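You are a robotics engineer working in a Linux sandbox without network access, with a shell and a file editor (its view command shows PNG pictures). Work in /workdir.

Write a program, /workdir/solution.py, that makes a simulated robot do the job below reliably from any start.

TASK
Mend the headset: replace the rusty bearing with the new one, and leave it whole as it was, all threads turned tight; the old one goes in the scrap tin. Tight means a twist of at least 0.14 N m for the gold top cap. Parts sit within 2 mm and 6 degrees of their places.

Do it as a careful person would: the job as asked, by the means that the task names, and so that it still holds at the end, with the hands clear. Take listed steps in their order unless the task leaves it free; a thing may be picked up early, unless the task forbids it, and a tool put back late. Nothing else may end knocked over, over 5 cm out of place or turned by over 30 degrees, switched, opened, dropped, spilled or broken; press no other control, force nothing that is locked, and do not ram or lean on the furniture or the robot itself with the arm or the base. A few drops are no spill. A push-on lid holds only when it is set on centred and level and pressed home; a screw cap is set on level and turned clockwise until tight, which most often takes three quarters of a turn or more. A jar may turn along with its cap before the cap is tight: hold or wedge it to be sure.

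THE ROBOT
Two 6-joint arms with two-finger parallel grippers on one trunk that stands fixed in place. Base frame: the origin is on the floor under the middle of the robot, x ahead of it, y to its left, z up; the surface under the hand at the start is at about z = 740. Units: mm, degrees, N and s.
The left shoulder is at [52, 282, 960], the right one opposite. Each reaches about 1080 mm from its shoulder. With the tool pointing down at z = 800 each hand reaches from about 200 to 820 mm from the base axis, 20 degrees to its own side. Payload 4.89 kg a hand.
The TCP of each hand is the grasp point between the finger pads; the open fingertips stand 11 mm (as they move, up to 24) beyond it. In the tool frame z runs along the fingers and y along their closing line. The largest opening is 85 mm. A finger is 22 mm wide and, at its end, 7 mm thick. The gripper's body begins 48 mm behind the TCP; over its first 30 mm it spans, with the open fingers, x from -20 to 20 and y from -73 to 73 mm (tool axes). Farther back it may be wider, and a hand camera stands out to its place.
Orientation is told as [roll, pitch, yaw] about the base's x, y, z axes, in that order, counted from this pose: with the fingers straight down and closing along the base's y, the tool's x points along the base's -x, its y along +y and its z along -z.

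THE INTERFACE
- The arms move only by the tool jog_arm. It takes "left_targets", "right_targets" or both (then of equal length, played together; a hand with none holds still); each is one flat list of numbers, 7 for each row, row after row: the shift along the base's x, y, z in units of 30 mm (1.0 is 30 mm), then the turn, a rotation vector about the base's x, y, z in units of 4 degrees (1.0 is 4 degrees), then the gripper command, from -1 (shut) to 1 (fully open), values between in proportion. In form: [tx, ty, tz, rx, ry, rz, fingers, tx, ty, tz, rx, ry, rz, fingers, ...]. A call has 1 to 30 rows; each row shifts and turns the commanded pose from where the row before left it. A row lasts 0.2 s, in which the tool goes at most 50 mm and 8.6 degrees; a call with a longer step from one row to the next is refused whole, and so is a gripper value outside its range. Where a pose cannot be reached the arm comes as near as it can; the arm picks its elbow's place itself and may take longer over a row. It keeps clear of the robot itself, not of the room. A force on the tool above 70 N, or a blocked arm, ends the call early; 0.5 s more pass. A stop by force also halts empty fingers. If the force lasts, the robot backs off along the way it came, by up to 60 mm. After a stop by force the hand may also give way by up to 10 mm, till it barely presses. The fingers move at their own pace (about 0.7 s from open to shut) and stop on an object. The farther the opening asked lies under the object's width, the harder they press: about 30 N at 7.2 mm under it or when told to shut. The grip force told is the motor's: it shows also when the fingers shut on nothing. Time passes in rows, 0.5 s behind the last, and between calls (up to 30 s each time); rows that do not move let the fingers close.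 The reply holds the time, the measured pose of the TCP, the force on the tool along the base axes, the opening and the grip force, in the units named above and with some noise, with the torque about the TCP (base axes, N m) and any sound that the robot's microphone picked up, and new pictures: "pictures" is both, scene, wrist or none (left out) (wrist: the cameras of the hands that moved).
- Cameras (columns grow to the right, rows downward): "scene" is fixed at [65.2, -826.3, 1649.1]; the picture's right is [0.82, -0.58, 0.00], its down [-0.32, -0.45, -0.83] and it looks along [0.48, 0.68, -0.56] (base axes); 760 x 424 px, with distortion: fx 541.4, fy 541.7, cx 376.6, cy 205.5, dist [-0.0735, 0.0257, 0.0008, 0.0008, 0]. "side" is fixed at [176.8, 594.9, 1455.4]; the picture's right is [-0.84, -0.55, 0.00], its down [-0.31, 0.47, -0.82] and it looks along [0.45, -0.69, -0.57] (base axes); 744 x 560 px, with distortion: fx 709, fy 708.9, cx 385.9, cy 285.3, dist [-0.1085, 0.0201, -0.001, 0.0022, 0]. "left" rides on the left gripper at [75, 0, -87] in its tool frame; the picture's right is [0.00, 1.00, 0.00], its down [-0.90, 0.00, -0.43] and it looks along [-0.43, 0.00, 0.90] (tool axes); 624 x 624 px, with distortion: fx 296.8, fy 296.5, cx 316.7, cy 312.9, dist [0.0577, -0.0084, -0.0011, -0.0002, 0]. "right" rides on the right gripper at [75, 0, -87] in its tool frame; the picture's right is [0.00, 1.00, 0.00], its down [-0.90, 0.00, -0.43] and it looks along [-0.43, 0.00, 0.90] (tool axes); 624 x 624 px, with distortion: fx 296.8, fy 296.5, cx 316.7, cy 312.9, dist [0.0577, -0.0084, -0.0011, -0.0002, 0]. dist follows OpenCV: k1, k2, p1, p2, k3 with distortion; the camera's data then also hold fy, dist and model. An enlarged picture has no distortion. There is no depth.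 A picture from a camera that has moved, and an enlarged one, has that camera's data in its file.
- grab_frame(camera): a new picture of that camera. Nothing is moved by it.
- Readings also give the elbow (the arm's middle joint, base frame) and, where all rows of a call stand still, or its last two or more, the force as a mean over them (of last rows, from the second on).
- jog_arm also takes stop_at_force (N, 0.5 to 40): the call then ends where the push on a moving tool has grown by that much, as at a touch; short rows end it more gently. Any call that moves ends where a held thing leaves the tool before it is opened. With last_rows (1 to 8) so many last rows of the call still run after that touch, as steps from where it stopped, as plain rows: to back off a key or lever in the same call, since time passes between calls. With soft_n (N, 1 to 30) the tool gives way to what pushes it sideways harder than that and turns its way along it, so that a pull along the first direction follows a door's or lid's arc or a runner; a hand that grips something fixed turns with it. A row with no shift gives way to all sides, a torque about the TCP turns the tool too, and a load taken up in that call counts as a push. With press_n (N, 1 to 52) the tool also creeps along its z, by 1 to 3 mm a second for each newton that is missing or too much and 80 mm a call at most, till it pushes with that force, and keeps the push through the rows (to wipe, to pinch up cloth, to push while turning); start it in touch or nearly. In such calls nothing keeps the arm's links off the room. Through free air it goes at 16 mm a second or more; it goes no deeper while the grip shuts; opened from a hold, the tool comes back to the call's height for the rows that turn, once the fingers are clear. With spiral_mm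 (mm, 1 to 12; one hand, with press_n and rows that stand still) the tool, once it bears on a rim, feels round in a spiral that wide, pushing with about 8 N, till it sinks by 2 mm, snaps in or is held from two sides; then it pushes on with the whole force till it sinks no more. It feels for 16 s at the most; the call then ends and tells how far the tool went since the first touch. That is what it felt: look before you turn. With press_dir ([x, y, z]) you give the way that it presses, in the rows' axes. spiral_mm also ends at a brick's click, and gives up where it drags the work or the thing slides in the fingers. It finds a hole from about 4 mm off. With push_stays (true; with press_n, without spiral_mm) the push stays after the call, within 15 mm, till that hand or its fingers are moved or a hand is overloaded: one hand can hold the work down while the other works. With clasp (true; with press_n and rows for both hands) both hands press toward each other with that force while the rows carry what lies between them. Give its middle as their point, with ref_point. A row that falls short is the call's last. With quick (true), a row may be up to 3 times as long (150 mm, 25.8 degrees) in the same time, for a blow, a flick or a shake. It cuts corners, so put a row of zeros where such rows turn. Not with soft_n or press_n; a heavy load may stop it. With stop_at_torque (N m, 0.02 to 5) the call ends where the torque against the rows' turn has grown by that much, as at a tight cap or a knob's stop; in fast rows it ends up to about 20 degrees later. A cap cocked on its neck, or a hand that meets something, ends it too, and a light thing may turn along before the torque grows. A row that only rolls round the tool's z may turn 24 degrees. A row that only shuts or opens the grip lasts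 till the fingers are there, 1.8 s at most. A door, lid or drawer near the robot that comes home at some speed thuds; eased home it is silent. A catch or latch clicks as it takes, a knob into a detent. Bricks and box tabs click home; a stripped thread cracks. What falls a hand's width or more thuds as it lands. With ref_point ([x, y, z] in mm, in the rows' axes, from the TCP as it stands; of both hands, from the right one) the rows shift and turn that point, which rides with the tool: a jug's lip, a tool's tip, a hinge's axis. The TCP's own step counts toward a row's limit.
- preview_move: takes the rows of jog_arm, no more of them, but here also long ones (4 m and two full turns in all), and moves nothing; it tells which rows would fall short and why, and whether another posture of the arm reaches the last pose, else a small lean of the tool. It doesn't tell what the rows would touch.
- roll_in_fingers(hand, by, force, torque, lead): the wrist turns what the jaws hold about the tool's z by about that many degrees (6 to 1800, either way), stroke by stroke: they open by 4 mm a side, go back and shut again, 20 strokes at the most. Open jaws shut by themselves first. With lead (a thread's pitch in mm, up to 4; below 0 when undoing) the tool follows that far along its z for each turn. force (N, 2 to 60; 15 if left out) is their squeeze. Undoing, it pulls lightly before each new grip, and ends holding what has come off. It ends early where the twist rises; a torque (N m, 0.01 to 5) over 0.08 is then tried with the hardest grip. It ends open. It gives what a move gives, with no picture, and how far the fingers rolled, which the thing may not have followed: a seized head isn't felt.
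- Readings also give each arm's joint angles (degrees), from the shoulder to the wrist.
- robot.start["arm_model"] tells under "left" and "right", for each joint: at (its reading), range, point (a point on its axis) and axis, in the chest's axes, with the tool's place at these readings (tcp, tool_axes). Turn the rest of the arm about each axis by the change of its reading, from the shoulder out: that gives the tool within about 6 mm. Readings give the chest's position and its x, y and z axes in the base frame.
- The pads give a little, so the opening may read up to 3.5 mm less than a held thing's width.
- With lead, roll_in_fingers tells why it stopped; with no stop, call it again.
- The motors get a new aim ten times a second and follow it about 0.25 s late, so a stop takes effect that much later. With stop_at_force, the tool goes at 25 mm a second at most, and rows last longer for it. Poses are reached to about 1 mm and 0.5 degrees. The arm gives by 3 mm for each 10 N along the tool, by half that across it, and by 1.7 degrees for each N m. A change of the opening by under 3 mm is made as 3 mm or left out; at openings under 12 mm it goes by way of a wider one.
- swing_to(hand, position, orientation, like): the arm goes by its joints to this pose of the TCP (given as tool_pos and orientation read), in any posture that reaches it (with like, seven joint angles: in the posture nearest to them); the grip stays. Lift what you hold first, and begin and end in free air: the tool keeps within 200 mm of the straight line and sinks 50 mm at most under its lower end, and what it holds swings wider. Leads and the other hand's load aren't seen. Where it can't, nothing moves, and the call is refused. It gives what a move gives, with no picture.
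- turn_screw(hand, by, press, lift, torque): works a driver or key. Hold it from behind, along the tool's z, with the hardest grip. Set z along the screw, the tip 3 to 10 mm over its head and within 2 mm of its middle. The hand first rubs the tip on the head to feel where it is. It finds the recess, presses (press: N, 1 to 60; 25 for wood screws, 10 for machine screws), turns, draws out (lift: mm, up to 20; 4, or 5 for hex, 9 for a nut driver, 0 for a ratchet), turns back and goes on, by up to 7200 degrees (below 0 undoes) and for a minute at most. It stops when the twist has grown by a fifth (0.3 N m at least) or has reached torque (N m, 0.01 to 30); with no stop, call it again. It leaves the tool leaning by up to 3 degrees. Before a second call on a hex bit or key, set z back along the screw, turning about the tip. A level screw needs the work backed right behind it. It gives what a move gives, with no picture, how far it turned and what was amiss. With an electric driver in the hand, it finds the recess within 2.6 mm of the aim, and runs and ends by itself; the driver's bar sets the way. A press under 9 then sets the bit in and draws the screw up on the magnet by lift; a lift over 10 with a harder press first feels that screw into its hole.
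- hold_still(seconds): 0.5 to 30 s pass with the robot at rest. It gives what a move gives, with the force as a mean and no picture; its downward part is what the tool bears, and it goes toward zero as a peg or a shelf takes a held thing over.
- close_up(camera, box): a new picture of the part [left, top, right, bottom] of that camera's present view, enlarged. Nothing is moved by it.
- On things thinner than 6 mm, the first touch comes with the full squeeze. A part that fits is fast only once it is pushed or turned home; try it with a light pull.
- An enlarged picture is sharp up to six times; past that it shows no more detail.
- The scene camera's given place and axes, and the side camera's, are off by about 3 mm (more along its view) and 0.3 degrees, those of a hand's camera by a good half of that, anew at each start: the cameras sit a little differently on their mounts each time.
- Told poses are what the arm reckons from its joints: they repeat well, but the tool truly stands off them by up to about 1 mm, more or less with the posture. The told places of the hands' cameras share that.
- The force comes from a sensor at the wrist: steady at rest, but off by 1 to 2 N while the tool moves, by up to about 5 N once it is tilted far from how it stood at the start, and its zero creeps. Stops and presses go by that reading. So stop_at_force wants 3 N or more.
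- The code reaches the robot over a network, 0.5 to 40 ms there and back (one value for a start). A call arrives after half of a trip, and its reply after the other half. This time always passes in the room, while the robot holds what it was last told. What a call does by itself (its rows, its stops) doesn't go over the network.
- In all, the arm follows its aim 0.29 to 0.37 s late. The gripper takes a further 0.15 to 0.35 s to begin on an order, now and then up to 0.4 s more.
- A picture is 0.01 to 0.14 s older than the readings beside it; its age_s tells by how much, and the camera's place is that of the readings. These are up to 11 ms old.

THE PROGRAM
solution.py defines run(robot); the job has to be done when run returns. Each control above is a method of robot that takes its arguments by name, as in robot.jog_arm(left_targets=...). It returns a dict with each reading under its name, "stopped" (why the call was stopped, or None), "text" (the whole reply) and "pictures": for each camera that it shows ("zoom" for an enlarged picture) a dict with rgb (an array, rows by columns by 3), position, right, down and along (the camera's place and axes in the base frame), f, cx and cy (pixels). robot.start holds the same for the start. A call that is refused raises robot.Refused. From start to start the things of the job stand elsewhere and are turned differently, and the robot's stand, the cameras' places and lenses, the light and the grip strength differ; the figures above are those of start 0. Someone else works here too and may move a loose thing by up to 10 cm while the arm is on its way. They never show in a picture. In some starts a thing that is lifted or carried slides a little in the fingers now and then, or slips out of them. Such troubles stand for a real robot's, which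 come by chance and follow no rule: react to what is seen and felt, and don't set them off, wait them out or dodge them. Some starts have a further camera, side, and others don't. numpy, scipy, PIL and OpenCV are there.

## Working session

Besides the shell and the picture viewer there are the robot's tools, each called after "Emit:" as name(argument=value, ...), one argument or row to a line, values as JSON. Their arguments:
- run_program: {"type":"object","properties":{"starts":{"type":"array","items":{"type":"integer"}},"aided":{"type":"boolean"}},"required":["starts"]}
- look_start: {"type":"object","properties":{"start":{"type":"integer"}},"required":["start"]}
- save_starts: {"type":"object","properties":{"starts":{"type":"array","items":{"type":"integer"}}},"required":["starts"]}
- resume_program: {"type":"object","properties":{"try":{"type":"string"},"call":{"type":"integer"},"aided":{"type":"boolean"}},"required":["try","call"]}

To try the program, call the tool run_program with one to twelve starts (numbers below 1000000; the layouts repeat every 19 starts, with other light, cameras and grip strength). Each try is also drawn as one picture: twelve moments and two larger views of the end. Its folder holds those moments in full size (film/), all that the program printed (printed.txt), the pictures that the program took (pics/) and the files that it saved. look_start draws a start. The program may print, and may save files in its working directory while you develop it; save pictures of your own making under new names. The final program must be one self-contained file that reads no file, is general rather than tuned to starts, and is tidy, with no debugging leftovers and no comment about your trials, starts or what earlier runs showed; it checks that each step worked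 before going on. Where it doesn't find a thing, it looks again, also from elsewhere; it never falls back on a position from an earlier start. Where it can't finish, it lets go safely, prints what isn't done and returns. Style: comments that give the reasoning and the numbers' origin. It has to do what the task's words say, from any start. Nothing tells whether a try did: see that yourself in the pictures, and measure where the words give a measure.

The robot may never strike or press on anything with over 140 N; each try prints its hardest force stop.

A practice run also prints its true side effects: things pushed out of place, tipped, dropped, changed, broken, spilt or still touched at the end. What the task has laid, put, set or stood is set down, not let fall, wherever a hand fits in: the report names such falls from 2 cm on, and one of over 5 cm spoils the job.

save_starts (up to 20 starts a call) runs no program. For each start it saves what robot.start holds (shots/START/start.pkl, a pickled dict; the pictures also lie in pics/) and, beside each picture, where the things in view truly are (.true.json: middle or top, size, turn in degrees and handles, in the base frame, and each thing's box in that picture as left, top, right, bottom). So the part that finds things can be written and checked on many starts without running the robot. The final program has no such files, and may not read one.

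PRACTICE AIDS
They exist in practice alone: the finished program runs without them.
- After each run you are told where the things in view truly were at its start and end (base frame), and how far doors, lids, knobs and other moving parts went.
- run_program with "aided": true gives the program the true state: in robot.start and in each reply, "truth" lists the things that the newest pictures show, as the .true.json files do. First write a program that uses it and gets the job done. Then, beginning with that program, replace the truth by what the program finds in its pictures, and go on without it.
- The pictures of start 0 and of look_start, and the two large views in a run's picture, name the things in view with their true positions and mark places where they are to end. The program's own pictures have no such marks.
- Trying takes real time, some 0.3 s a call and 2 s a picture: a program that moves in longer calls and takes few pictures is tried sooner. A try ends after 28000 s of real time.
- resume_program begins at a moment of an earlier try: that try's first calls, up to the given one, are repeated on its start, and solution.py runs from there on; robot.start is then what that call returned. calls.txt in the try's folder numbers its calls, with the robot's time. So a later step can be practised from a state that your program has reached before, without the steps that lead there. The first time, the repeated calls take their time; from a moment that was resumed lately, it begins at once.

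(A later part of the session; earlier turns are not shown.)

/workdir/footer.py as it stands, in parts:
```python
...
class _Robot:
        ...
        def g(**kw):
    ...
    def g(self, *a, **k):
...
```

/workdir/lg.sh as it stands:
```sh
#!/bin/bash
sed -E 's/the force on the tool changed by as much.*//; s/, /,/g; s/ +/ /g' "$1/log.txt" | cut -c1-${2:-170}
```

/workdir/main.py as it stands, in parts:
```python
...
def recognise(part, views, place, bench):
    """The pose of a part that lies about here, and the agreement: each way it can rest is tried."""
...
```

```bash
cd /workdir; cat > tl.sh <<'EOF'
#!/bin/bash
# compact recovery log
./lg.sh $1 400 | grep -E '!!!!|= recognise.*v[0-9]+ v[0-9]+|< locate|< plan_release|< set_down|RAISED|< check_grip|passed its|< press_stack' | grep -v -E '< (lay_aside|bring_over|slide_on|screw_on|carry|scrap) RAISED' | sed -E 's/grip <\[([^]]*)\]/g[\1]/; s/abs <[^>]*> //; s/gold top cap|red sleeve|bearing cover|rusty bearing|new bearing//; s/< //; s/ +/ /g' | awk -v a=${2:-0} -v b=${3:-99999} '$1>=a && $1<=b' | cut -c1-150
EOF
chmod +x tl.sh; ./tl.sh runs/021_start27 210
```

```text
 213.4 c134 check_grip True v22 a0.96 g[ 0.2 0. -22.3] yaw0.0 tilt2.4> TRUE [755. 275. 932.] yaw0.0 tilt0
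 213.4 c134 plan_release <[658.2 440. 767.1] yaw-0.0 tilt0.0> 
 223.4 c139 set_down True 
 228.0 c142 locate <[624.1 200.7 760. ] yaw0.9 tilt1.0> v23 a0.97 TRUE mid [592. 200. 760.] yaw1.0 tilt0
 236.2 c148 check_grip True v24 a0.97 g[ 0.3 0. -9.3] yaw0.4 tilt0.4> TRUE mid [591. 200. 805.] yaw1.0 tilt0
 243.1 c151 !!!! TOSSED stem
 253.4 c159 = recognise stem (<[390.5 112.5 760.4] yaw85.9 tilt180.0> 0.78) v28 v29 TRUE mid [676. 275. 759.] yaw179.0 tilt90
 264.3 c163 = recognise stem (<[674.7 244.5 759.4] yaw-93.1 tilt90.0> 0.97) v30 v31 TRUE mid [676. 275. 759.] yaw179.0 tilt90
 273.7 c166 locate <[675.5 244.7 759.4] yaw-95.5 tilt90.0> v32 a0.93 TRUE mid [676. 275. 759.] yaw179.0 tilt90
 282.2 c172 check_grip True v33 a0.97 g[-35.6 -0. -21.3] yaw179.9 tilt70.4> TRUE mid [678. 274. 804.] yaw190.0 tilt90
 282.2 c172 !!!! HELD stem False TRUE mid [678. 274. 804.] yaw190.0 tilt90
 282.2 c172 plan_release <[580.8 146.4 780.2] yaw-165.0 tilt45.0> 
 299.8 c178 set_down True 
 312.9 c187 = recognise stem (<[620.2 146.2 760.4] yaw15.3 tilt0.0> 0.99) v37 v38 TRUE mid [589. 137. 760.] yaw15.0 tilt0
 328.7 c198 = recognise stem (<[614.1 236.6 760.4] yaw12.4 tilt0.0> 0.99) v43 v44 TRUE mid [582. 229. 760.] yaw12.0 tilt0
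 333.6 c200 locate <[614.3 236.4 760.4] yaw12.5 tilt0.0> v45 a0.97 TRUE mid [582. 229. 760.] yaw12.0 tilt0
 342.4 c206 check_grip True v46 a0.95 g[-0.6 0. -8.5] yaw-0.5 tilt1.6> TRUE mid [582. 229. 804.] yaw12.0 tilt0
 342.4 c206 !!!! HELD stem True TRUE mid [582. 229. 804.] yaw12.0 tilt0
 342.4 c206 plan_release <[624. 200.4 769. ] yaw-0.0 tilt0.0> 
 352.5 c211 set_down True 
 357.3 c214 locate <[554.2 391.1 744.8] yaw-0.4 tilt0.7> v47 a0.98 TRUE [554. 391. 746.] yaw0.0 tilt0
 365.7 c220 check_grip True v48 a0.98 g[ -1.1 -0. -17.7] yaw-0.5 tilt0.2> TRUE [554. 391. 791.] yaw0.0 tilt0
 372.6 c223 !!!! TOSSED 
 381.0 c232 = recognise (<[651.5 74. 746.1] yaw0.5 tilt0.0> 0.95) v53 v54 TRUE [651. 73. 746.] yaw56.0 tilt0
 386.8 c235 locate <[650.8 73.3 746.1] yaw1.0 tilt0.0> v55 a0.96 TRUE [651. 73. 746.] yaw56.0 tilt0
 395.3 c241 check_grip True v56 a0.97 g[ -0.4 0. -16.8] yaw1.1 tilt0.2> TRUE [651. 73. 790.] yaw56.0 tilt0
 395.3 c241 !!!! HELD True TRUE [651. 73. 790.] yaw56.0 tilt0
 395.3 c241 plan_release <[554.6 390.4 762.6] yaw-0.0 tilt0.0> 
 406.3 c246 set_down True 
 415.9 c256 = recognise (<[552.2 292. 741.6] yaw-1.2 tilt0.0> 0.98) v60 v61 TRUE [552. 292. 741.] yaw143.0 tilt0
 419.2 c258 locate <[551.6 291.5 741.6] yaw-0.7 tilt0.0> v62 a0.99 TRUE [552. 292. 741.] yaw143.0 tilt0
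 426.4 c262 pick_up RAISED Slipped()
 436.1 c272 = recognise (<[554.4 292. 760.4] yaw-179.3 tilt90.0> 0.87) v65 v66 TRUE [554. 291. 757.] yaw90.0 tilt90
 444.3 c275 locate <[553.9 293.9 760.4] yaw179.8 tilt90.0> v67 a0.98 TRUE [554. 291. 757.] yaw90.0 tilt90
 452.2 c281 check_grip True v68 a0.98 g[ -0.4 -0. -19.9] yaw90.1 tilt30.5> TRUE [554. 291. 803.] yaw90.0 tilt90
 461.6 c284 !!!! TOSSED 
 467.1 c291 = recognise (<[583. 79.1 750.1] yaw5.3 tilt180.0> 1.00) v71 v72 TRUE [583. 79. 741.] yaw56.0 tilt0
 474.8 c294 locate <[584.1 78.8 750.1] yaw6.9 tilt180.0> v73 a0.99 TRUE [583. 79. 741.] yaw56.0 tilt0
 483.4 c300 check_grip False v74 a0.68 g[ 8.1 -0. -18.4] yaw173.1 tilt119.9> TRUE [582. 79. 793.] yaw58.0 tilt6
 483.4 c300 !!!! HELD False TRUE [582. 79. 793.] yaw58.0 tilt6
 483.4 c300 plan_release <[684.9 91.9 761.9] yaw-0.0 tilt50.0> 
 494.5 c305 set_down True 
 500.7 c312 = recognise (<[676.9 83.8 750.1] yaw10.2 tilt180.0> 0.66) v77 v78 TRUE [676. 84. 750.] yaw-32.0 tilt180
 508.4 c319 = recognise (<[677.2 84.3 750.1] yaw23.9 tilt180.0> 0.67) v81 v82 TRUE [676. 84. 750.] yaw-32.0 tilt180
 517.5 c326 = recognise (<[677. 84. 750.1] yaw0.2 tilt180.0> 0.66) v85 v86 TRUE [676. 84. 750.] yaw-32.0 tilt180
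 526.4 c333 = recognise (<[676.9 84.2 750.1] yaw20.8 tilt180.0> 0.66) v89 v90 TRUE [676. 84. 750.] yaw-32.0 tilt180
 535.4 c342 = recognise (<[677. 84.1 750.1] yaw-9.5 tilt180.0> 0.67) v94 v95 TRUE [676. 84. 750.] yaw-32.0 tilt180
 544.6 c349 = recognise (<[677.1 84. 750.1] yaw18.0 tilt180.0> 0.67) v98 v99 TRUE [676. 84. 750.] yaw-32.0 tilt180
 554.4 c357 = recognise (<[676.8 83.8 750.1] yaw-2.5 tilt180.0> 0.67) v103 v104 TRUE [676. 84. 750.] yaw-32.0 tilt180
 563.1 c364 = recognise (<[676.9 84.2 750.1] yaw3.8 tilt180.0> 0.66) v107 v108 TRUE [676. 84. 750.] yaw-32.0 tilt180
 572.9 c373 = recognise (<[676.9 84. 750.1] yaw9.5 tilt180.0> 0.67) v112 v113 TRUE [676. 84. 750.] yaw-32.0 tilt180
 581.4 c380 = recognise (<[677.1 84.1 750.1] yaw-3.2 tilt180.0> 0.67) v116 v117 TRUE [676. 84. 750.] yaw-32.0 tilt180
 590.9 c387 = recognise (<[676.7 83.8 750.1] yaw13.6 tilt180.0> 0.67) v120 v121 TRUE [676. 84. 750.] yaw-32.0 tilt180
 600.7 c394 = recognise (<[676.9 84. 750.1] yaw-20.1 tilt180.0> 0.66) v124 v125 TRUE [676. 84. 750.] yaw-32.0 tilt180
 605.4 c396 find RAISED Failure('the is nowhere to be seen')
 605.4 c396 locate RAISED Failure('the is nowhere to be seen')
 605.4 c396 pick_up RAISED Failure('the is nowhere to be seen')
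 605.4 c396 !!!! FAILED the is nowhere to be seen
 610.3 c399 locate <[623.4 350.5 747.1] yaw-1.0 tilt0.7> v127 a0.96 TRUE [623. 350. 747.] yaw0.0 tilt0
 618.9 c405 check_grip True v128 a0.99 g[ -0.4 -0. -17.4] yaw-0.8 tilt0.4> TRUE [623. 351. 793.] yaw0.0 tilt0
 625.0 c408 !!!! TOSSED 
 633.6 c417 = recognise (<[579. 146.1 747.9] yaw-1.2 tilt0.0> 0.61) v133 v134 TRUE [578. 146. 747.] yaw236.0 tilt180
 643.9 c425 = recognise (<[579.1 146. 747.9] yaw8.4 tilt0.0> 0.61) v138 v139 TRUE [578. 146. 747.] yaw236.0 tilt180
 653.3 c434 = recognise (<[579.3 145.8 747.9] yaw-0.4 tilt0.0> 0.62) v144 v145 TRUE [578. 146. 747.] yaw236.0 tilt180
 663.1 c443 = recognise (<[579. 145.8 747.9] yaw-1.9 tilt0.0> 0.61) v150 v151 TRUE [578. 146. 747.] yaw236.0 tilt180
 676.0 c456 = recognise (<[579.2 145.8 747.9] yaw-1.0 tilt0.0> 0.62) v159 v160 TRUE [578. 146. 747.] yaw236.0 tilt180
 685.6 c464 = recognise (<[579.1 145.7 747.9] yaw-1.7 tilt0.0> 0.61) v164 v165 TRUE [578. 146. 747.] yaw236.0 tilt180
 690.5 c468 = recognise (<[578.8 145.6 747.9] yaw-4.1 tilt0.0> 0.62) v166 v167 TRUE [578. 146. 747.] yaw236.0 tilt180
 704.1 c481 = recognise (<[579.4 145.6 747.9] yaw-1.2 tilt0.0> 0.62) v175 v176 TRUE [578. 146. 747.] yaw236.0 tilt180
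 717.6 c495 = recognise (<[579. 145.8 747.9] yaw-2.0 tilt0.0> 0.62) v185 v186 TRUE [578. 146. 747.] yaw236.0 tilt180
 726.7 c503 = recognise (<[579. 145.6 747.9] yaw-1.5 tilt0.0> 0.62) v190 v191 TRUE [578. 146. 747.] yaw236.0 tilt180
 731.7 c507 = recognise (<[578.9 145.8 747.9] yaw-1.0 tilt0.0> 0.63) v192 v193 TRUE [578. 146. 747.] yaw236.0 tilt180
 741.4 c516 = recognise (<[579.5 145.5 745. ] yaw6.3 tilt6.3> 0.62) v198 v199 TRUE [578. 146. 747.] yaw236.0 tilt180
 750.6 c525 = recognise (<[579.7 145.7 745.3] yaw2.7 tilt6.2> 0.62) v204 v205 TRUE [578. 146. 747.] yaw236.0 tilt180
 754.7 c528 find RAISED Failure('the is nowhere to be seen')
 754.7 c528 locate RAISED Failure('the is nowhere to be seen')
 754.7 c528 pick_up RAISED Failure('the is nowhere to be seen')
 754.7 c528 !!!! FAILED the is nowhere to be seen
 760.5 c531 locate <[658.6 440.3 743.7] yaw2.4 tilt2.5> v208 a0.96 TRUE [659. 440. 744.] yaw0.0 tilt0
 769.4 c537 check_grip True v209 a0.95 g[ 0.5 0. -21.5] yaw2.6 tilt0.9> TRUE [658. 440. 788.] yaw0.0 tilt0
 776.1 c540 !!!! TOSSED 
 782.6 c548 = recognise (<[550.6 99. 744.4] yaw11.2 tilt0.0> 0.69) v213 v214 TRUE [550. 98. 744.] yaw-9.0 tilt0
 790.6 c555 = recognise (<[550.4 98.9 744.4] yaw4.2 tilt0.0> 0.80) v217 v218 TRUE [550. 98. 744.] yaw-9.0 tilt0
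 798.7 c562 = recognise (<[550.1 98.8 744.4] yaw4.5 tilt0.0> 0.83) v221 v222 TRUE [550. 98. 744.] yaw-9.0 tilt0
 803.9 c565 locate <[549.9 98.6 744.4] yaw5.8 tilt0.0> v223 a0.96 TRUE [550. 98. 744.] yaw-9.0 tilt0
 812.5 c571 check_grip True v224 a0.95 g[ 1. 0. -20.3] yaw5.9 tilt3.2> TRUE [551. 99. 789.] yaw-9.0 tilt0
 812.5 c571 !!!! HELD True TRUE [551. 99. 789.] yaw-9.0 tilt0
 812.5 c571 plan_release <[646.3 381.5 765.4] yaw-0.0 tilt0.0> 
 823.7 c576 set_down True 
 828.8 c579 locate <[738.6 163.1 761.1] yaw17.1 tilt0.0> v225 a0.96 TRUE [738. 163. 762.] yaw0.0 tilt0
 837.6 c585 check_grip True v226 a0.93 g[ -0.7 -0. -13.1] yaw17.2 tilt0.2> TRUE [738. 163. 807.] yaw0.0 tilt0
 843.7 c588 !!!! TOSSED 
 862.2 c609 = recognise (<[588.7 122. 751.5] yaw-1.3 tilt24.9> 0.91) v239 v240 TRUE [588. 121. 753.] yaw-34.0 tilt26
 870.0 c612 locate <[588.3 121.4 751.5] yaw-1.2 tilt24.9> v241 a0.95 TRUE [588. 121. 753.] yaw-34.0 tilt26
 878.5 c618 check_grip True v242 a0.96 g[ 1. 0. -14.4] yaw65.9 tilt1.3> TRUE [587. 121. 797.] yaw-34.0 tilt26
 878.5 c618 !!!! HELD True TRUE [587. 121. 797.] yaw-34.0 tilt26
 878.5 c618 plan_release <[703.2 91.9 758.8] yaw-0.0 tilt0.0> 
 889.7 c623 set_down True 
 893.7 c626 locate <[624.7 200.8 759.5] yaw-0.0 tilt1.3> v243 a0.97 TRUE mid [592. 201. 760.] yaw0.0 tilt0
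 902.5 c632 check_grip True v244 a0.95 g[-1.6 0. -8.1] yaw0.6 tilt0.5> TRUE mid [592. 201. 805.] yaw0.0 tilt0
 908.8 c635 !!!! TOSSED stem
 917.0 c643 = recognise stem (<[389.9 76. 760.4] yaw95.3 tilt0.0> 0.64) v248 v249 TRUE mid [616. 166. 760.] yaw50.0 tilt90
 925.9 c647 = recognise stem (<[640. 147.1 759.4] yaw-40.2 tilt90.0> 0.96) v250 v251 TRUE mid [616. 166. 760.] yaw50.0 tilt90
 933.3 c650 locate <[641.1 145.5 759.4] yaw-41.5 tilt90.0> v252 a0.92 TRUE mid [616. 166. 760.] yaw50.0 tilt90
 939.0 c654 pick_up RAISED Slipped()
 952.5 c665 = recognise stem (<[639.7 146.8 759.4] yaw-40.4 tilt90.0> 0.96) v256 v257 TRUE mid [616. 166. 760.] yaw50.0 tilt90
 961.2 c668 locate <[640.6 145.2 759.4] yaw-41.7 tilt90.0> v258 a0.93 TRUE mid [616. 166. 760.] yaw50.0 tilt90
 966.9 c672 pick_up RAISED Slipped()
 978.9 c683 = recognise stem (<[640. 147. 759.4] yaw-40.3 tilt90.0> 0.96) v262 v263 TRUE mid [616. 166. 759.] yaw50.0 tilt90
 986.5 c686 locate <[641.3 145.1 759.4] yaw-41.6 tilt90.0> v264 a0.92 TRUE mid [616. 166. 759.] yaw50.0 tilt90
 992.2 c690 pick_up RAISED Slipped()
1004.7 c701 = recognise stem (<[640.1 146.5 759.4] yaw-40.6 tilt90.0> 0.96) v268 v269 TRUE mid [616. 166. 759.] yaw50.0 tilt90
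1011.9 c704 locate <[640.9 144.9 759.4] yaw-41.8 tilt90.0> v270 a0.92 TRUE mid [616. 166. 759.] yaw50.0 tilt90
1017.6 c708 pick_up RAISED Slipped()
1030.3 c719 = recognise stem (<[640. 146.9 759.4] yaw-40.4 tilt90.0> 0.96) v274 v275 TRUE mid [616. 166. 759.] yaw50.0 tilt90
1038.4 c722 locate <[640.8 144.9 759.4] yaw-41.7 tilt90.0> v276 a0.92 TRUE mid [616. 166. 759.] yaw50.0 tilt90
1044.1 c726 pick_up RAISED Slipped()
1057.5 c737 = recognise stem (<[640.1 146.7 759.4] yaw-40.2 tilt90.0> 0.96) v280 v281 TRUE mid [616. 166. 759.] yaw50.0 tilt90
1066.1 c740 locate <[640.7 145.2 759.4] yaw-41.7 tilt90.0> v282 a0.92 TRUE mid [616. 166. 759.] yaw50.0 tilt90
1071.8 c744 pick_up RAISED Slipped()
1084.2 c755 = recognise stem (<[639.9 146.8 759.4] yaw-40.3 tilt90.0> 0.96) v286 v287 TRUE mid [616. 166. 759.] yaw50.0 tilt90
1091.8 c758 locate <[640.7 145.1 759.4] yaw-41.7 tilt90.0> v288 a0.93 TRUE mid [616. 166. 759.] yaw50.0 tilt90
1097.4 c762 pick_up RAISED Slipped()
1109.9 c773 = recognise stem (<[640. 146.5 759.4] yaw-40.3 tilt90.0> 0.96) v292 v293 TRUE mid [616. 166. 759.] yaw50.0 tilt90
1117.8 c776 locate <[640.6 145. 759.4] yaw-41.7 tilt90.0> v294 a0.92 TRUE mid [616. 166. 759.] yaw50.0 tilt90
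1123.5 c780 pick_up RAISED Slipped()
1136.0 c791 = recognise stem (<[640.1 146.4 759.4] yaw-40.5 tilt90.0> 0.96) v298 v299 TRUE mid [616. 166. 759.] yaw50.0 tilt90
1143.8 c794 locate <[640.8 144.9 759.4] yaw-41.8 tilt90.0> v300 a0.92 TRUE mid [616. 166. 759.] yaw50.0 tilt90
1149.4 c798 pick_up RAISED Slipped()
1162.3 c809 = recognise stem (<[639.9 146.7 759.4] yaw-40.5 tilt90.0> 0.96) v304 v305 TRUE mid [616. 166. 759.] yaw50.0 tilt90
1169.2 c812 locate <[640.9 145.1 759.4] yaw-41.7 tilt90.0> v306 a0.91 TRUE mid [616. 166. 759.] yaw50.0 tilt90
1174.8 c816 pick_up RAISED Slipped()
1187.2 c827 = recognise stem (<[639.9 146.7 759.4] yaw-40.4 tilt90.0> 0.96) v310 v311 TRUE mid [616. 166. 759.] yaw50.0 tilt90
1187.2 c827 plan_grasp RAISED Failure('the hand cannot get at the stem')
1187.2 c827 locate RAISED Failure('the hand cannot get at the stem')
1187.2 c827 pick_up RAISED Failure('the hand cannot get at the stem')
1187.2 c827 !!!! FAILED the hand cannot get at the stem
```

```bash
cd /workdir && python3 ov.py runs/021_start27 5 320 28 71 77 133 134 213 221 250 252 74
```

```text
(no output)
```

View /workdir/v/a.png

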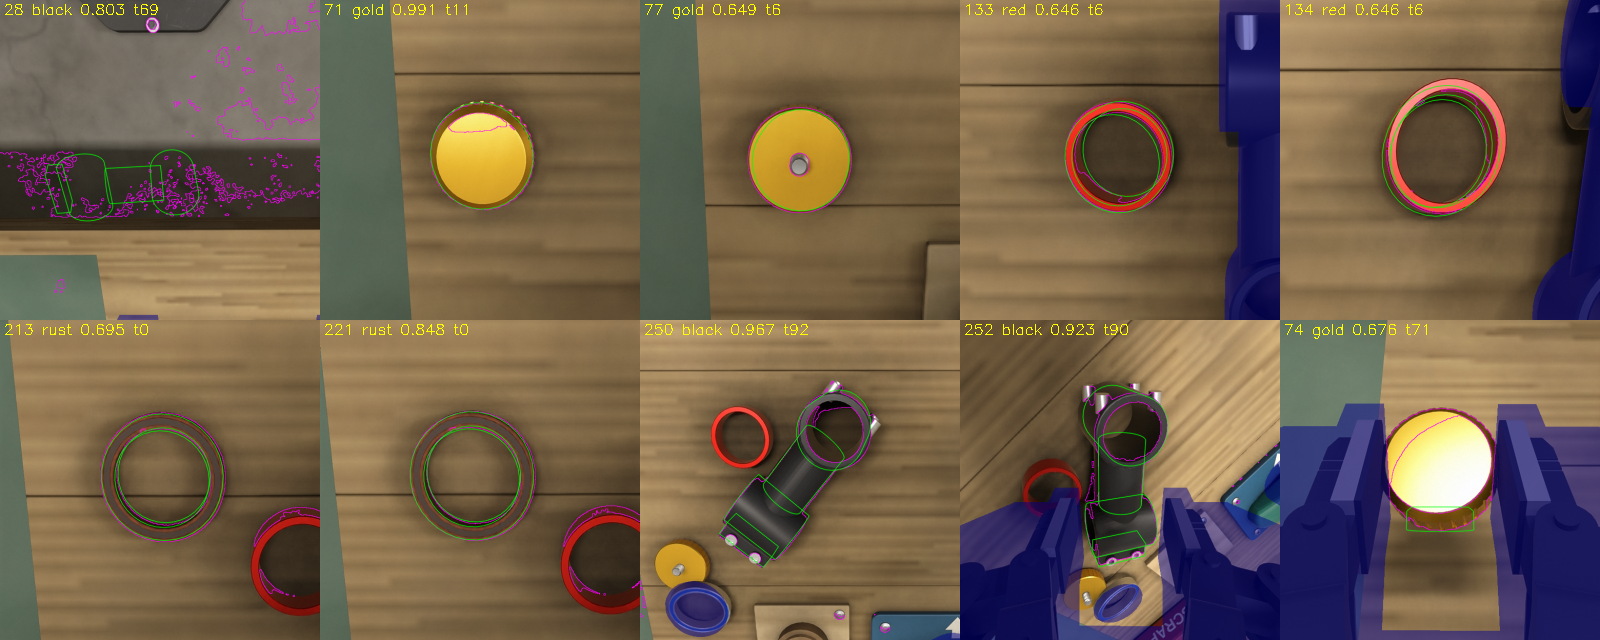

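```bash
cd /workdir && ./lg.sh runs/021_start27 200 | awk '($1>419 && $1<429) || ($1>933 && $1<942)'; ./tl.sh runs/021_start43 215 | cut -c1-130
```

```text
 419.2 c257 . l 6 [551.9,292.0,812.8] [0.0,0.0,0.0] F [0.5,0.7,0.7] Tz 0.01 w 48.0 j6 -0.7 
 419.2 c258 < locate <[551.6 291.5 741.6] yaw-0.7 tilt0.0> v62 a0.99 TRUE [552. 292. 741.] yaw143.0 tilt0
 419.2 c258 > plan_grasp gold top cap <[551.6 291.5 741.6] yaw-0.7 tilt0.0>
 419.2 c258 < plan_grasp (<[551.6 291.5 767.7] yaw-0.0 tilt0.0> 48 w34) 
 420.2 c259 . l 1 [551.8,292.0,812.9] [0.0,0.0,0.0] F [0.7,0.7,0.8] Tz 0.02 w 48.0 j6 -0.7 
 421.6 c260 . l 3 {'stop_at_force': 8} [551.8,291.9,795.5] [0.0,0.0,0.0] F [0.4,0.3,0.8] Tz 0.01 w 48.0 j6 -0.7 
 424.2 c261 . l 10 {'stop_at_force': 5} [551.7,291.2,767.6] [0.0,0.0,0.0] F [0.3,0.5,0.6] Tz 0.01 w 48.0 j6 -0.6 
 426.4 c262 . l 1 [551.6,291.2,767.7] [0.0,0.0,0.0] F [0.1,0.5,0.3] Tz 0.01 w 19.2 j6 -0.6 
 426.4 c262 < pick_up RAISED Slipped()
 426.4 c262 > recover gold top cap
 427.6 c263 . l 1 [551.6,291.2,767.7] [0.0,0.0,0.0] F [0.1,0.4,0.1] Tz 0.01 w 41.2 j6 -0.6 
 428.5 c264 . l 1 [551.3,291.2,782.3] [0.0,0.0,0.0] F [0.3,0.6,-0.2] Tz -0.01 w 41.2 j6 -0.6 
 933.3 c649 . l 12 [600.1,152.7,818.7] [20.1,-0.1,-40.1] F [0.1,0.1,0.3] Tz 0.02 w 42.0 j6 -20.2 
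 933.3 c650 < locate <[641.1 145.5 759.4] yaw-41.5 tilt90.0> v252 a0.92 TRUE mid [616. 166. 760.] yaw50.0 tilt90
 933.3 c650 > plan_grasp stem <[641.1 145.5 759.4] yaw-41.5 tilt90.0>
 933.3 c650 < plan_grasp (<[611.1 163.7 776.7] yaw-41.5 tilt20.0> 42.40 w28.4) 
 934.3 c651 . l 1 [601.3,152.2,818.6] [20.1,-0.1,-41.6] F [0.0,0.1,0.2] Tz 0.02 w 42.0 j6 -21.9 
 935.6 c652 . l 3 {'stop_at_force': 8} [604.8,156.2,802.9] [20.1,-0.1,-41.6] F [0.0,-0.4,0.5] Tz 0.04 w 42.0 j6 -22.4 
 938.1 c653 . l 10 {'stop_at_force': 5} [608.6,162.0,784.7] [20.0,-0.1,-41.6] F [-0.2,-0.7,1.1] Tz 0.02 w 42.0 j6 -23.1 STOP stopped in row 10 (left hand): 
 939.0 c654 . l 1 [608.2,160.4,785.9] [20.1,-0.1,-41.6] F [0.1,-0.3,-0.1] Tz 0.01 w 42.0 j6 -22.9 
 939.0 c654 < pick_up RAISED Slipped()
 939.0 c654 > recover stem
 939.8 c655 . l 1 [608.3,160.4,785.9] [20.1,-0.1,-41.6] F [0.2,-0.2,-0.1] Tz 0.01 w 42.0 j6 -22.9 
 940.7 c656 . l 1 [604.8,157.3,800.3] [20.1,-0.1,-41.6] F [-0.1,-0.2,-0.3] Tz 0.0 w 42.0 j6 -22.5 
 215.4 c141 check_grip True v21 a0.97 g[-0.7 0. -7.7] yaw-0.3 tilt0.8> TRUE mid [523. 26. 804.] yaw1.0 tilt0
 222.2 c144 !!!! TOSSED stem
 231.9 c152 = recognise stem (<[474. -25.6 760.4] yaw-26.7 tilt180.0> 0.99) v25 v26 TRUE mid [446. -13. 760.] yaw153.0 tilt180
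 239.2 c155 locate <[474.1 -26. 760.4] yaw-26.5 tilt180.0> v27 a0.95 TRUE mid [446. -13. 760.] yaw153.0 tilt180
 246.9 c161 check_grip True v28 a0.97 g[ 34.4 0.2 -17.8] yaw12.5 tilt159.8> TRUE mid [446. -11. 805.] yaw153.0 tilt180
 246.9 c161 !!!! HELD stem False TRUE mid [446. -11. 805.] yaw153.0 tilt180
 246.9 c161 plan_release <[516.9 21.2 786.8] yaw21.8 tilt47.3> 
 259.2 c166 set_down True 
 268.1 c174 = recognise stem (<[561.7 20.9 759.4] yaw20.6 tilt90.0> 0.96) v32 v33 TRUE mid [532. 9. 759.] yaw-68.0 tilt90
 276.1 c177 locate <[562.6 21.1 759.4] yaw18.6 tilt90.0> v34 a0.93 TRUE mid [532. 9. 759.] yaw-68.0 tilt90
 284.3 c183 check_grip True v35 a0.89 g[ 9.9 0.2 -10. ] yaw11.5 tilt113.5> TRUE mid [531. 10. 804.] yaw-78.0 tilt90
 284.3 c183 !!!! HELD stem False TRUE mid [531. 10. 804.] yaw-78.0 tilt90
 284.3 c183 plan_release <[550.9 35.5 822.7] yaw18.0 tilt69.3> 
 295.8 c187 set_down False 
 295.8 c187 plan_release <[470.9 35.5 822.7] yaw18.0 tilt69.3> 
 305.2 c191 set_down False 
 305.2 c191 plan_release <[576.6 -58.9 822.7] yaw-177.0 tilt69.3> 
 323.1 c196 set_down False 
 323.1 c196 plan_release <[527.8 -31. 822.7] yaw-147.0 tilt69.3> 
 333.8 c200 set_down False 
 333.8 c200 plan_release <[478.8 95. 822.7] yaw18.0 tilt69.3> 
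 351.2 c205 set_down False 
 351.2 c205 plan_release <[568.8 109.1 822.7] yaw33.0 tilt69.3> 
 361.3 c209 set_down False 
 361.3 c209 plan_release <[ 543.9 -146.5 822.7] yaw-177.0 tilt69.3> 
 379.5 c214 set_down False 
 379.5 c214 plan_release <[583.7 233.3 822.7] yaw33.0 tilt69.3> 
 397.8 c219 set_down False 
 397.8 c219 plan_release <[550.5 182.8 822.7] yaw-132.0 tilt69.3> 
 414.9 c224 set_down False 
 414.9 c224 plan_release <[614. 181.4 822.7] yaw-162.0 tilt69.3> 
 449.5 c233 set_down False 
 449.5 c233 plan_release <[504.7 -98.9 822.7] yaw168.0 tilt69.3> 
 484.2 c242 set_down False 
 484.2 c242 plan_release <[501.7 150.5 822.7] yaw18.0 tilt69.3> 
 501.4 c247 set_down False 
 501.4 c247 !!!! FAILED there is no room to lay the stem down
 523.5 c264 = recognise (<[507.4 152.5 746.1] yaw17.5 tilt0.0> 0.98) v42 v43 TRUE [507. 152. 746.] yaw-2.0 tilt0
 527.2 c266 locate <[506.6 151.8 746.1] yaw16.6 tilt0.0> v44 a0.94 TRUE [507. 152. 746.] yaw-2.0 tilt0
 535.4 c272 check_grip True v45 a0.97 g[ 0.2 0. -17.7] yaw16.6 tilt0.9> TRUE [507. 151. 791.] yaw-2.0 tilt0
```

```bash
cd /workdir && ./tl.sh runs/021_start35 130 | cut -c1-132 | awk '{k=$3 $4 $5; c[k]++} {print}' | grep -v -E "(locate|pick_up|find|stem_error|align_stem|recover) RAISED Fail" | head -150
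```

```text
 134.6 c94 check_grip True v19 a0.97 g[ 0.2 0. -8.5] yaw0.1 tilt1.2> TRUE mid [773. 25. 947.] yaw0.0 tilt0
 134.6 c94 plan_release <[ 709.5 -140.9 768.8] yaw-0.1 tilt0.0> 
 144.3 c99 set_down True 
 155.5 c106 check_grip True v20 a0.99 g[ 1. -0. -17.8] yaw0.0 tilt0.6> TRUE [805. 25. 936.] yaw0.0 tilt0
 155.5 c106 plan_release <[708.7 188.2 765.5] yaw-0.1 tilt0.0> 
 165.3 c111 set_down True 
 177.3 c118 check_grip True v21 a0.78 g[ 1.3 0. -20.1] yaw0.0 tilt1.3> TRUE [805. 25. 935.] yaw1.0 tilt0
 177.3 c118 plan_release <[581.4 -36.6 766.1] yaw29.9 tilt0.0> 
 187.4 c123 set_down True 
 203.6 c133 check_grip True v22 a0.93 g[ -0.3 -0. -22.2] yaw0.0 tilt2.1> TRUE [804. 25. 932.] yaw0.0 tilt0
 203.6 c133 plan_release <[642.4 186.4 767. ] yaw29.9 tilt0.0> 
 213.6 c138 set_down True 
 218.4 c141 locate <[ 710.1 -141.2 760.3] yaw0.4 tilt1.2> v23 a0.97 TRUE mid [ 678. -141. 760.] yaw1.0 tilt0
 227.1 c147 check_grip True v24 a0.97 g[ 0. -0. -10.2] yaw-0.0 tilt0.4> TRUE mid [ 678. -141. 804.] yaw1.0 tilt0
 232.4 c150 !!!! TOSSED stem
 240.4 c158 = recognise stem (<[ 711.4 -273.9 770.3] yaw18.3 tilt180.0> 0.91) v28 v29 TRUE mid [ 684. -286. 760.] yaw199.0 tilt180
 247.7 c161 locate <[ 706.6 -277.1 770.3] yaw20.0 tilt180.0> v30 a0.92 TRUE mid [ 684. -286. 760.] yaw199.0 tilt180
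 256.6 c165 pick_up RAISED Slipped()
 267.1 c175 = recognise stem (<[ 711. -273.6 770.3] yaw18.4 tilt180.0> 0.91) v33 v34 TRUE mid [ 684. -285. 760.] yaw199.0 tilt180
 274.2 c178 locate <[ 705.7 -277. 770.3] yaw19.8 tilt180.0> v35 a0.93 TRUE mid [ 684. -285. 760.] yaw199.0 tilt180
 283.0 c182 pick_up RAISED Slipped()
 294.0 c192 = recognise stem (<[ 710.9 -273. 770.5] yaw18.1 tilt180.0> 0.91) v38 v39 TRUE mid [ 684. -285. 760.] yaw199.0 tilt180
 300.6 c195 locate <[ 705.7 -276.9 770.5] yaw19.7 tilt180.0> v40 a0.92 TRUE mid [ 684. -285. 760.] yaw199.0 tilt180
 309.3 c199 pick_up RAISED Slipped()
 321.3 c210 = recognise stem (<[ 710.6 -272.5 770.7] yaw17.9 tilt180.0> 0.91) v44 v45 TRUE mid [ 684. -285. 760.] yaw199.0 tilt180
 328.6 c213 locate <[ 709.6 -275.5 770.7] yaw19.1 tilt180.0> v46 a0.93 TRUE mid [ 684. -285. 760.] yaw199.0 tilt180
 338.8 c219 check_grip True v47 a0.98 g[ 28. -0.1 -43.9] yaw179.7 tilt146.0> TRUE mid [ 684. -284. 804.] yaw199.0 tilt180
 338.8 c219 !!!! HELD stem False TRUE mid [ 684. -284. 804.] yaw199.0 tilt180
 338.8 c219 plan_release <[ 658.4 -131.6 812.8] yaw-120.1 tilt60.0> 
 353.9 c225 set_down True 
 364.6 c232 = recognise stem (<[ 681.9 -104.5 761.5] yaw-119.2 tilt99.3> 0.87) v50 v51 TRUE mid [ 670. -109. 798.] yaw60.0 tilt90
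 375.1 c235 locate <[680.4 -99.4 761.5] yaw-107.7 tilt99.3> v52 a0.91 TRUE mid [ 669. -108. 798.] yaw60.0 tilt90
 384.2 c241 check_grip True v53 a0.96 g[ -6.7 -0.1 -44.8] yaw-124.0 tilt100.7> TRUE mid [ 662. -106. 844.] yaw67.0 tilt88
 384.2 c241 !!!! HELD stem False TRUE mid [ 662. -106. 844.] yaw67.0 tilt88
 384.2 c241 plan_release <[ 639.7 -142. 780.1] yaw-177.0 tilt69.3> 
 401.7 c247 set_down True 
 414.8 c256 = recognise stem (<[ 706.3 -119.1 766.7] yaw61.7 tilt90.0> 0.94) v57 v58 TRUE mid [ 693. -144. 760.] yaw150.0 tilt90
 421.7 c259 locate <[ 707.6 -119.2 766.7] yaw60.5 tilt90.0> v59 a0.93 TRUE mid [ 693. -144. 760.] yaw150.0 tilt90
 429.8 c265 check_grip True v60 a0.72 g[ 41.1 -0.1 -36.4] yaw58.8 tilt88.5> TRUE mid [ 694. -144. 804.] yaw152.0 tilt90
 429.8 c265 !!!! HELD stem False TRUE mid [ 694. -144. 804.] yaw152.0 tilt90
 429.8 c265 plan_release <[ 596. -112.4 813.4] yaw-6.3 tilt48.7> 
 442.1 c269 set_down False 
 442.1 c269 plan_release <[ 596. -112.4 813.4] yaw-6.3 tilt48.7> 
 449.3 c273 set_down False 
 449.3 c273 plan_release <[ 596. -112.4 813.4] yaw-6.3 tilt48.7> 
 456.6 c277 set_down False 
 456.6 c277 plan_release <[ 596. -112.4 813.4] yaw-6.3 tilt48.7> 
 463.7 c281 set_down False 
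 463.7 c281 plan_release <[ 596. -112.4 813.4] yaw-6.3 tilt48.7> 
 470.9 c285 set_down False 
 470.9 c285 plan_release <[ 596. -112.4 813.4] yaw-6.3 tilt48.7> 
 478.2 c289 set_down False 
 478.2 c289 plan_release <[ 596. -112.4 813.4] yaw-6.3 tilt48.7> 
 485.6 c293 set_down False 
 485.6 c293 plan_release <[ 596. -112.4 813.4] yaw-6.3 tilt48.7> 
 492.7 c297 set_down False 
 492.7 c297 plan_release <[ 596. -112.4 813.4] yaw-6.3 tilt48.7> 
 499.9 c301 set_down False 
 499.9 c301 plan_release <[ 596. -112.4 813.4] yaw-6.3 tilt48.7> 
 507.2 c305 set_down False 
 507.2 c305 plan_release <[ 596. -112.4 813.4] yaw-6.3 tilt48.7> 
 514.4 c309 set_down False 
 514.4 c309 plan_release <[ 596. -112.4 813.4] yaw-6.3 tilt48.7> 
 521.5 c313 set_down False 
 521.5 c313 plan_release <[ 596. -112.4 813.4] yaw-6.3 tilt48.7> 
 528.7 c317 set_down False 
 528.7 c317 plan_release <[ 596. -112.4 813.4] yaw-6.3 tilt48.7> 
 536.0 c321 set_down False 
 536.0 c321 plan_release <[ 596. -112.4 813.4] yaw-6.3 tilt48.7> 
 543.4 c325 set_down False 
 543.4 c325 plan_release <[ 596. -112.4 813.4] yaw-6.3 tilt48.7> 
 550.8 c329 set_down False 
 550.8 c329 plan_release <[ 596. -112.4 813.4] yaw-6.3 tilt48.7> 
 557.9 c333 set_down False 
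 557.9 c333 plan_release <[ 596. -112.4 813.4] yaw-6.3 tilt48.7> 
 565.0 c337 set_down RAISED Slipped()
 587.6 c347 press_stack 118.91 
 590.6 c350 !!!! FAILED the stem does not look as it should
 594.9 c353 locate <[582.5 -36.1 743.7] yaw74.1 tilt1.3> v62 a0.96 TRUE [582. -36. 746.] yaw30.0 tilt0
 603.2 c359 check_grip True v63 a0.97 g[ -0.2 -0. -18.7] yaw74.1 tilt1.0> TRUE [582. -35. 790.] yaw30.0 tilt1
 608.7 c362 !!!! TOSSED 
 618.1 c372 = recognise (<[423.2 -80.4 781. ] yaw13.6 tilt180.0> 0.60) v69 v70 TRUE [ 481. -189. 746.] yaw52.0 tilt180
 624.8 c376 = recognise (<[ 629.3 -170.7 760.5] yaw-2.6 tilt180.0> 0.67) v71 v72 TRUE [ 481. -189. 746.] yaw52.0 tilt180
 634.4 c386 = recognise (<[ 480.3 -189.7 746. ] yaw-5.4 tilt180.0> 0.87) v78 v79 TRUE [ 481. -189. 746.] yaw52.0 tilt180
 641.7 c389 locate <[ 481. -189.1 746. ] yaw8.0 tilt180.0> v80 a0.78 TRUE [ 481. -189. 746.] yaw52.0 tilt180
 644.9 c392 pick_up RAISED Slipped()
 667.4 c411 = recognise (<[396.3 -89.2 781. ] yaw-14.2 tilt180.0> 0.59) v91 v92 TRUE [ 481. -189. 746.] yaw52.0 tilt180
 678.6 c421 = recognise (<[ 674.9 -126.4 778.4] yaw57.0 tilt147.4> 0.69) v98 v99 TRUE [ 481. -189. 746.] yaw52.0 tilt180
 691.4 c431 = recognise (<[ 626.6 -171.2 756.8] yaw5.4 tilt180.0> 0.67) v105 v106 TRUE [ 481. -189. 746.] yaw52.0 tilt180
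 700.3 c441 = recognise (<[ 480.3 -189.8 746. ] yaw2.8 tilt180.0> 0.90) v112 v113 TRUE [ 481. -189. 746.] yaw52.0 tilt180
 707.7 c444 locate <[ 480. -189.1 746. ] yaw2.7 tilt180.0> v114 a0.82 TRUE [ 481. -189. 746.] yaw52.0 tilt180
 715.7 c450 check_grip True v115 a0.89 g[ 4.9 -0. -21.2] yaw-93.4 tilt135.0> TRUE [ 481. -189. 790.] yaw52.0 tilt179
 715.7 c450 !!!! HELD False TRUE [ 481. -189. 790.] yaw52.0 tilt179
 715.7 c450 plan_release <[ 622.7 -139. 772.4] yaw-0.1 tilt50.0> 
 724.6 c453 set_down False 
 724.6 c453 plan_release <[ 670.3 -175.6 772.4] yaw-0.1 tilt50.0> 
 730.2 c456 set_down False 
 730.2 c456 plan_release <[ 691. -145.9 772.4] yaw14.9 tilt50.0> 
 736.0 c459 set_down False 
 736.0 c459 plan_release <[ 736.8 -164.9 772.4] yaw14.9 tilt50.0> 
 742.0 c462 set_down False 
 742.0 c462 plan_release <[ 785.3 -206.4 772.4] yaw-0.1 tilt50.0> 
 752.0 c467 set_down True 
 762.5 c477 = recognise (<[ 837.5 -204. 746. ] yaw9.4 tilt180.0> 0.83) v121 v122 TRUE [ 839. -204. 746.] yaw-37.0 tilt180
 773.1 c481 locate <[ 838. -205.1 746. ] yaw11.5 tilt180.0> v123 a0.84 TRUE [ 839. -204. 746.] yaw-37.0 tilt180
 781.2 c487 check_grip True v124 a0.97 g[ 6.8 0. -22.9] yaw3.8 tilt133.2> TRUE [ 839. -205. 790.] yaw-37.0 tilt180
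 781.2 c487 !!!! HELD False TRUE [ 839. -205. 790.] yaw-37.0 tilt180
 781.2 c487 plan_release <[ 782.8 -206.4 772. ] yaw-0.1 tilt50.0> 
 796.4 c493 set_down True 
 805.2 c503 = recognise (<[ 842. -203.2 746. ] yaw16.2 tilt180.0> 0.85) v130 v131 TRUE [ 843. -203. 746.] yaw137.0 tilt180
 816.6 c507 locate <[ 842.4 -204.2 746. ] yaw25.1 tilt180.0> v132 a0.85 TRUE [ 843. -203. 746.] yaw137.0 tilt180
 824.7 c513 check_grip True v133 a0.98 g[ 5.4 -0. -22.3] yaw-10.1 tilt132.5> TRUE [ 843. -202. 790.] yaw137.0 tilt180
 824.7 c513 !!!! HELD False TRUE [ 843. -202. 790.] yaw137.0 tilt180
 824.7 c513 plan_release <[ 784.2 -206.4 772.6] yaw-0.1 tilt50.0> 
 839.2 c519 set_down True 
 847.7 c529 = recognise (<[ 834.5 -207.9 746. ] yaw-0.6 tilt180.0> 0.81) v139 v140 TRUE [ 835. -208. 746.] yaw-68.0 tilt180
 859.5 c533 locate <[ 834.3 -209.3 746. ] yaw4.1 tilt180.0> v141 a0.83 TRUE [ 835. -208. 746.] yaw-68.0 tilt180
 867.4 c538 pick_up RAISED Slipped()
 884.8 c552 = recognise (<[ 853.9 -202. 746. ] yaw1.3 tilt180.0> 0.84) v147 v148 TRUE [ 855. -202. 746.] yaw258.0 tilt180
 896.1 c556 locate <[ 854.3 -203. 746. ] yaw4.7 tilt180.0> v149 a0.85 TRUE [ 855. -202. 746.] yaw258.0 tilt180
 905.8 c562 check_grip True v150 a0.97 g[ 6.9 -0. -22.6] yaw9.6 tilt133.5> TRUE [ 855. -201. 790.] yaw259.0 tilt180
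 905.8 c562 !!!! HELD False TRUE [ 855. -201. 790.] yaw259.0 tilt180
 905.8 c562 plan_release <[ 783. -206.4 771.7] yaw-0.1 tilt50.0> 
 920.6 c568 set_down True 
 929.5 c578 = recognise (<[ 831.1 -201. 746. ] yaw0.9 tilt180.0> 0.83) v156 v157 TRUE [ 832. -201. 746.] yaw71.0 tilt180
 940.7 c582 locate <[ 831.5 -202. 746. ] yaw4.7 tilt180.0> v158 a0.84 TRUE [ 832. -201. 746.] yaw71.0 tilt180
 949.0 c588 check_grip True v159 a0.97 g[ 5.9 0. -21.9] yaw10.4 tilt132.7> TRUE [ 833. -203. 790.] yaw71.0 tilt180
 949.0 c588 !!!! HELD False TRUE [ 833. -203. 790.] yaw71.0 tilt180
 949.0 c588 plan_release <[ 784.1 -206.4 772. ] yaw-0.1 tilt50.0> 
 964.2 c594 set_down True 
 972.6 c604 = recognise (<[ 832.9 -208.5 746. ] yaw4.2 tilt180.0> 0.80) v165 v166 TRUE [ 834. -209. 746.] yaw234.0 tilt180
 983.7 c608 locate <[ 833.3 -209.9 746. ] yaw11.0 tilt180.0> v167 a0.81 TRUE [ 834. -209. 746.] yaw234.0 tilt180
 991.8 c614 check_grip True v168 a0.96 g[ 7.3 0. -22.7] yaw4.5 tilt134.2> TRUE [ 834. -210. 790.] yaw234.0 tilt180
 991.8 c614 !!!! HELD False TRUE [ 834. -210. 790.] yaw234.0 tilt180
 991.8 c614 plan_release <[ 782.6 -206.4 771.5] yaw-0.1 tilt50.0> 
1006.8 c620 set_down True 
1015.5 c630 = recognise (<[ 836.7 -202.4 746. ] yaw20.7 tilt180.0> 0.84) v174 v175 TRUE [ 838. -202. 746.] yaw49.0 tilt180
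1026.2 c634 locate <[ 836.6 -203.2 746. ] yaw18.2 tilt180.0> v176 a0.84 TRUE [ 838. -202. 746.] yaw49.0 tilt180
1034.4 c640 check_grip True v177 a0.96 g[ 5.4 -0. -21.6] yaw-3.3 tilt132.6> TRUE [ 838. -203. 791.] yaw49.0 tilt180
1034.4 c640 !!!! HELD False TRUE [ 838. -203. 791.] yaw49.0 tilt180
1034.4 c640 plan_release <[ 784.7 -206.4 772.2] yaw-0.1 tilt50.0> 
1049.1 c646 set_down True 
1058.5 c656 = recognise (<[ 835.7 -207.5 746. ] yaw-0.7 tilt180.0> 0.81) v183 v184 TRUE [ 837. -208. 746.] yaw214.0 tilt180
1070.2 c660 locate <[ 835.8 -208.3 746. ] yaw5.5 tilt180.0> v185 a0.82 TRUE [ 837. -208. 746.] yaw214.0 tilt180
1078.4 c666 check_grip True v186 a0.96 g[ 5.6 -0. -22.3] yaw8.5 tilt133.6> TRUE [ 837. -208. 790.] yaw214.0 tilt180
1078.4 c666 !!!! HELD False TRUE [ 837. -208. 790.] yaw214.0 tilt180
1078.4 c666 plan_release <[ 784. -206.4 772.6] yaw-0.1 tilt50.0> 
1093.0 c672 set_down True 
1102.4 c682 = recognise (<[ 831.5 -202. 746. ] yaw6.9 tilt180.0> 0.82) v192 v193 TRUE [ 833. -203. 746.] yaw24.0 tilt180
1113.8 c686 locate <[ 831.7 -203.3 746. ] yaw1.7 tilt180.0> v194 a0.84 TRUE [ 833. -203. 746.] yaw24.0 tilt180
```

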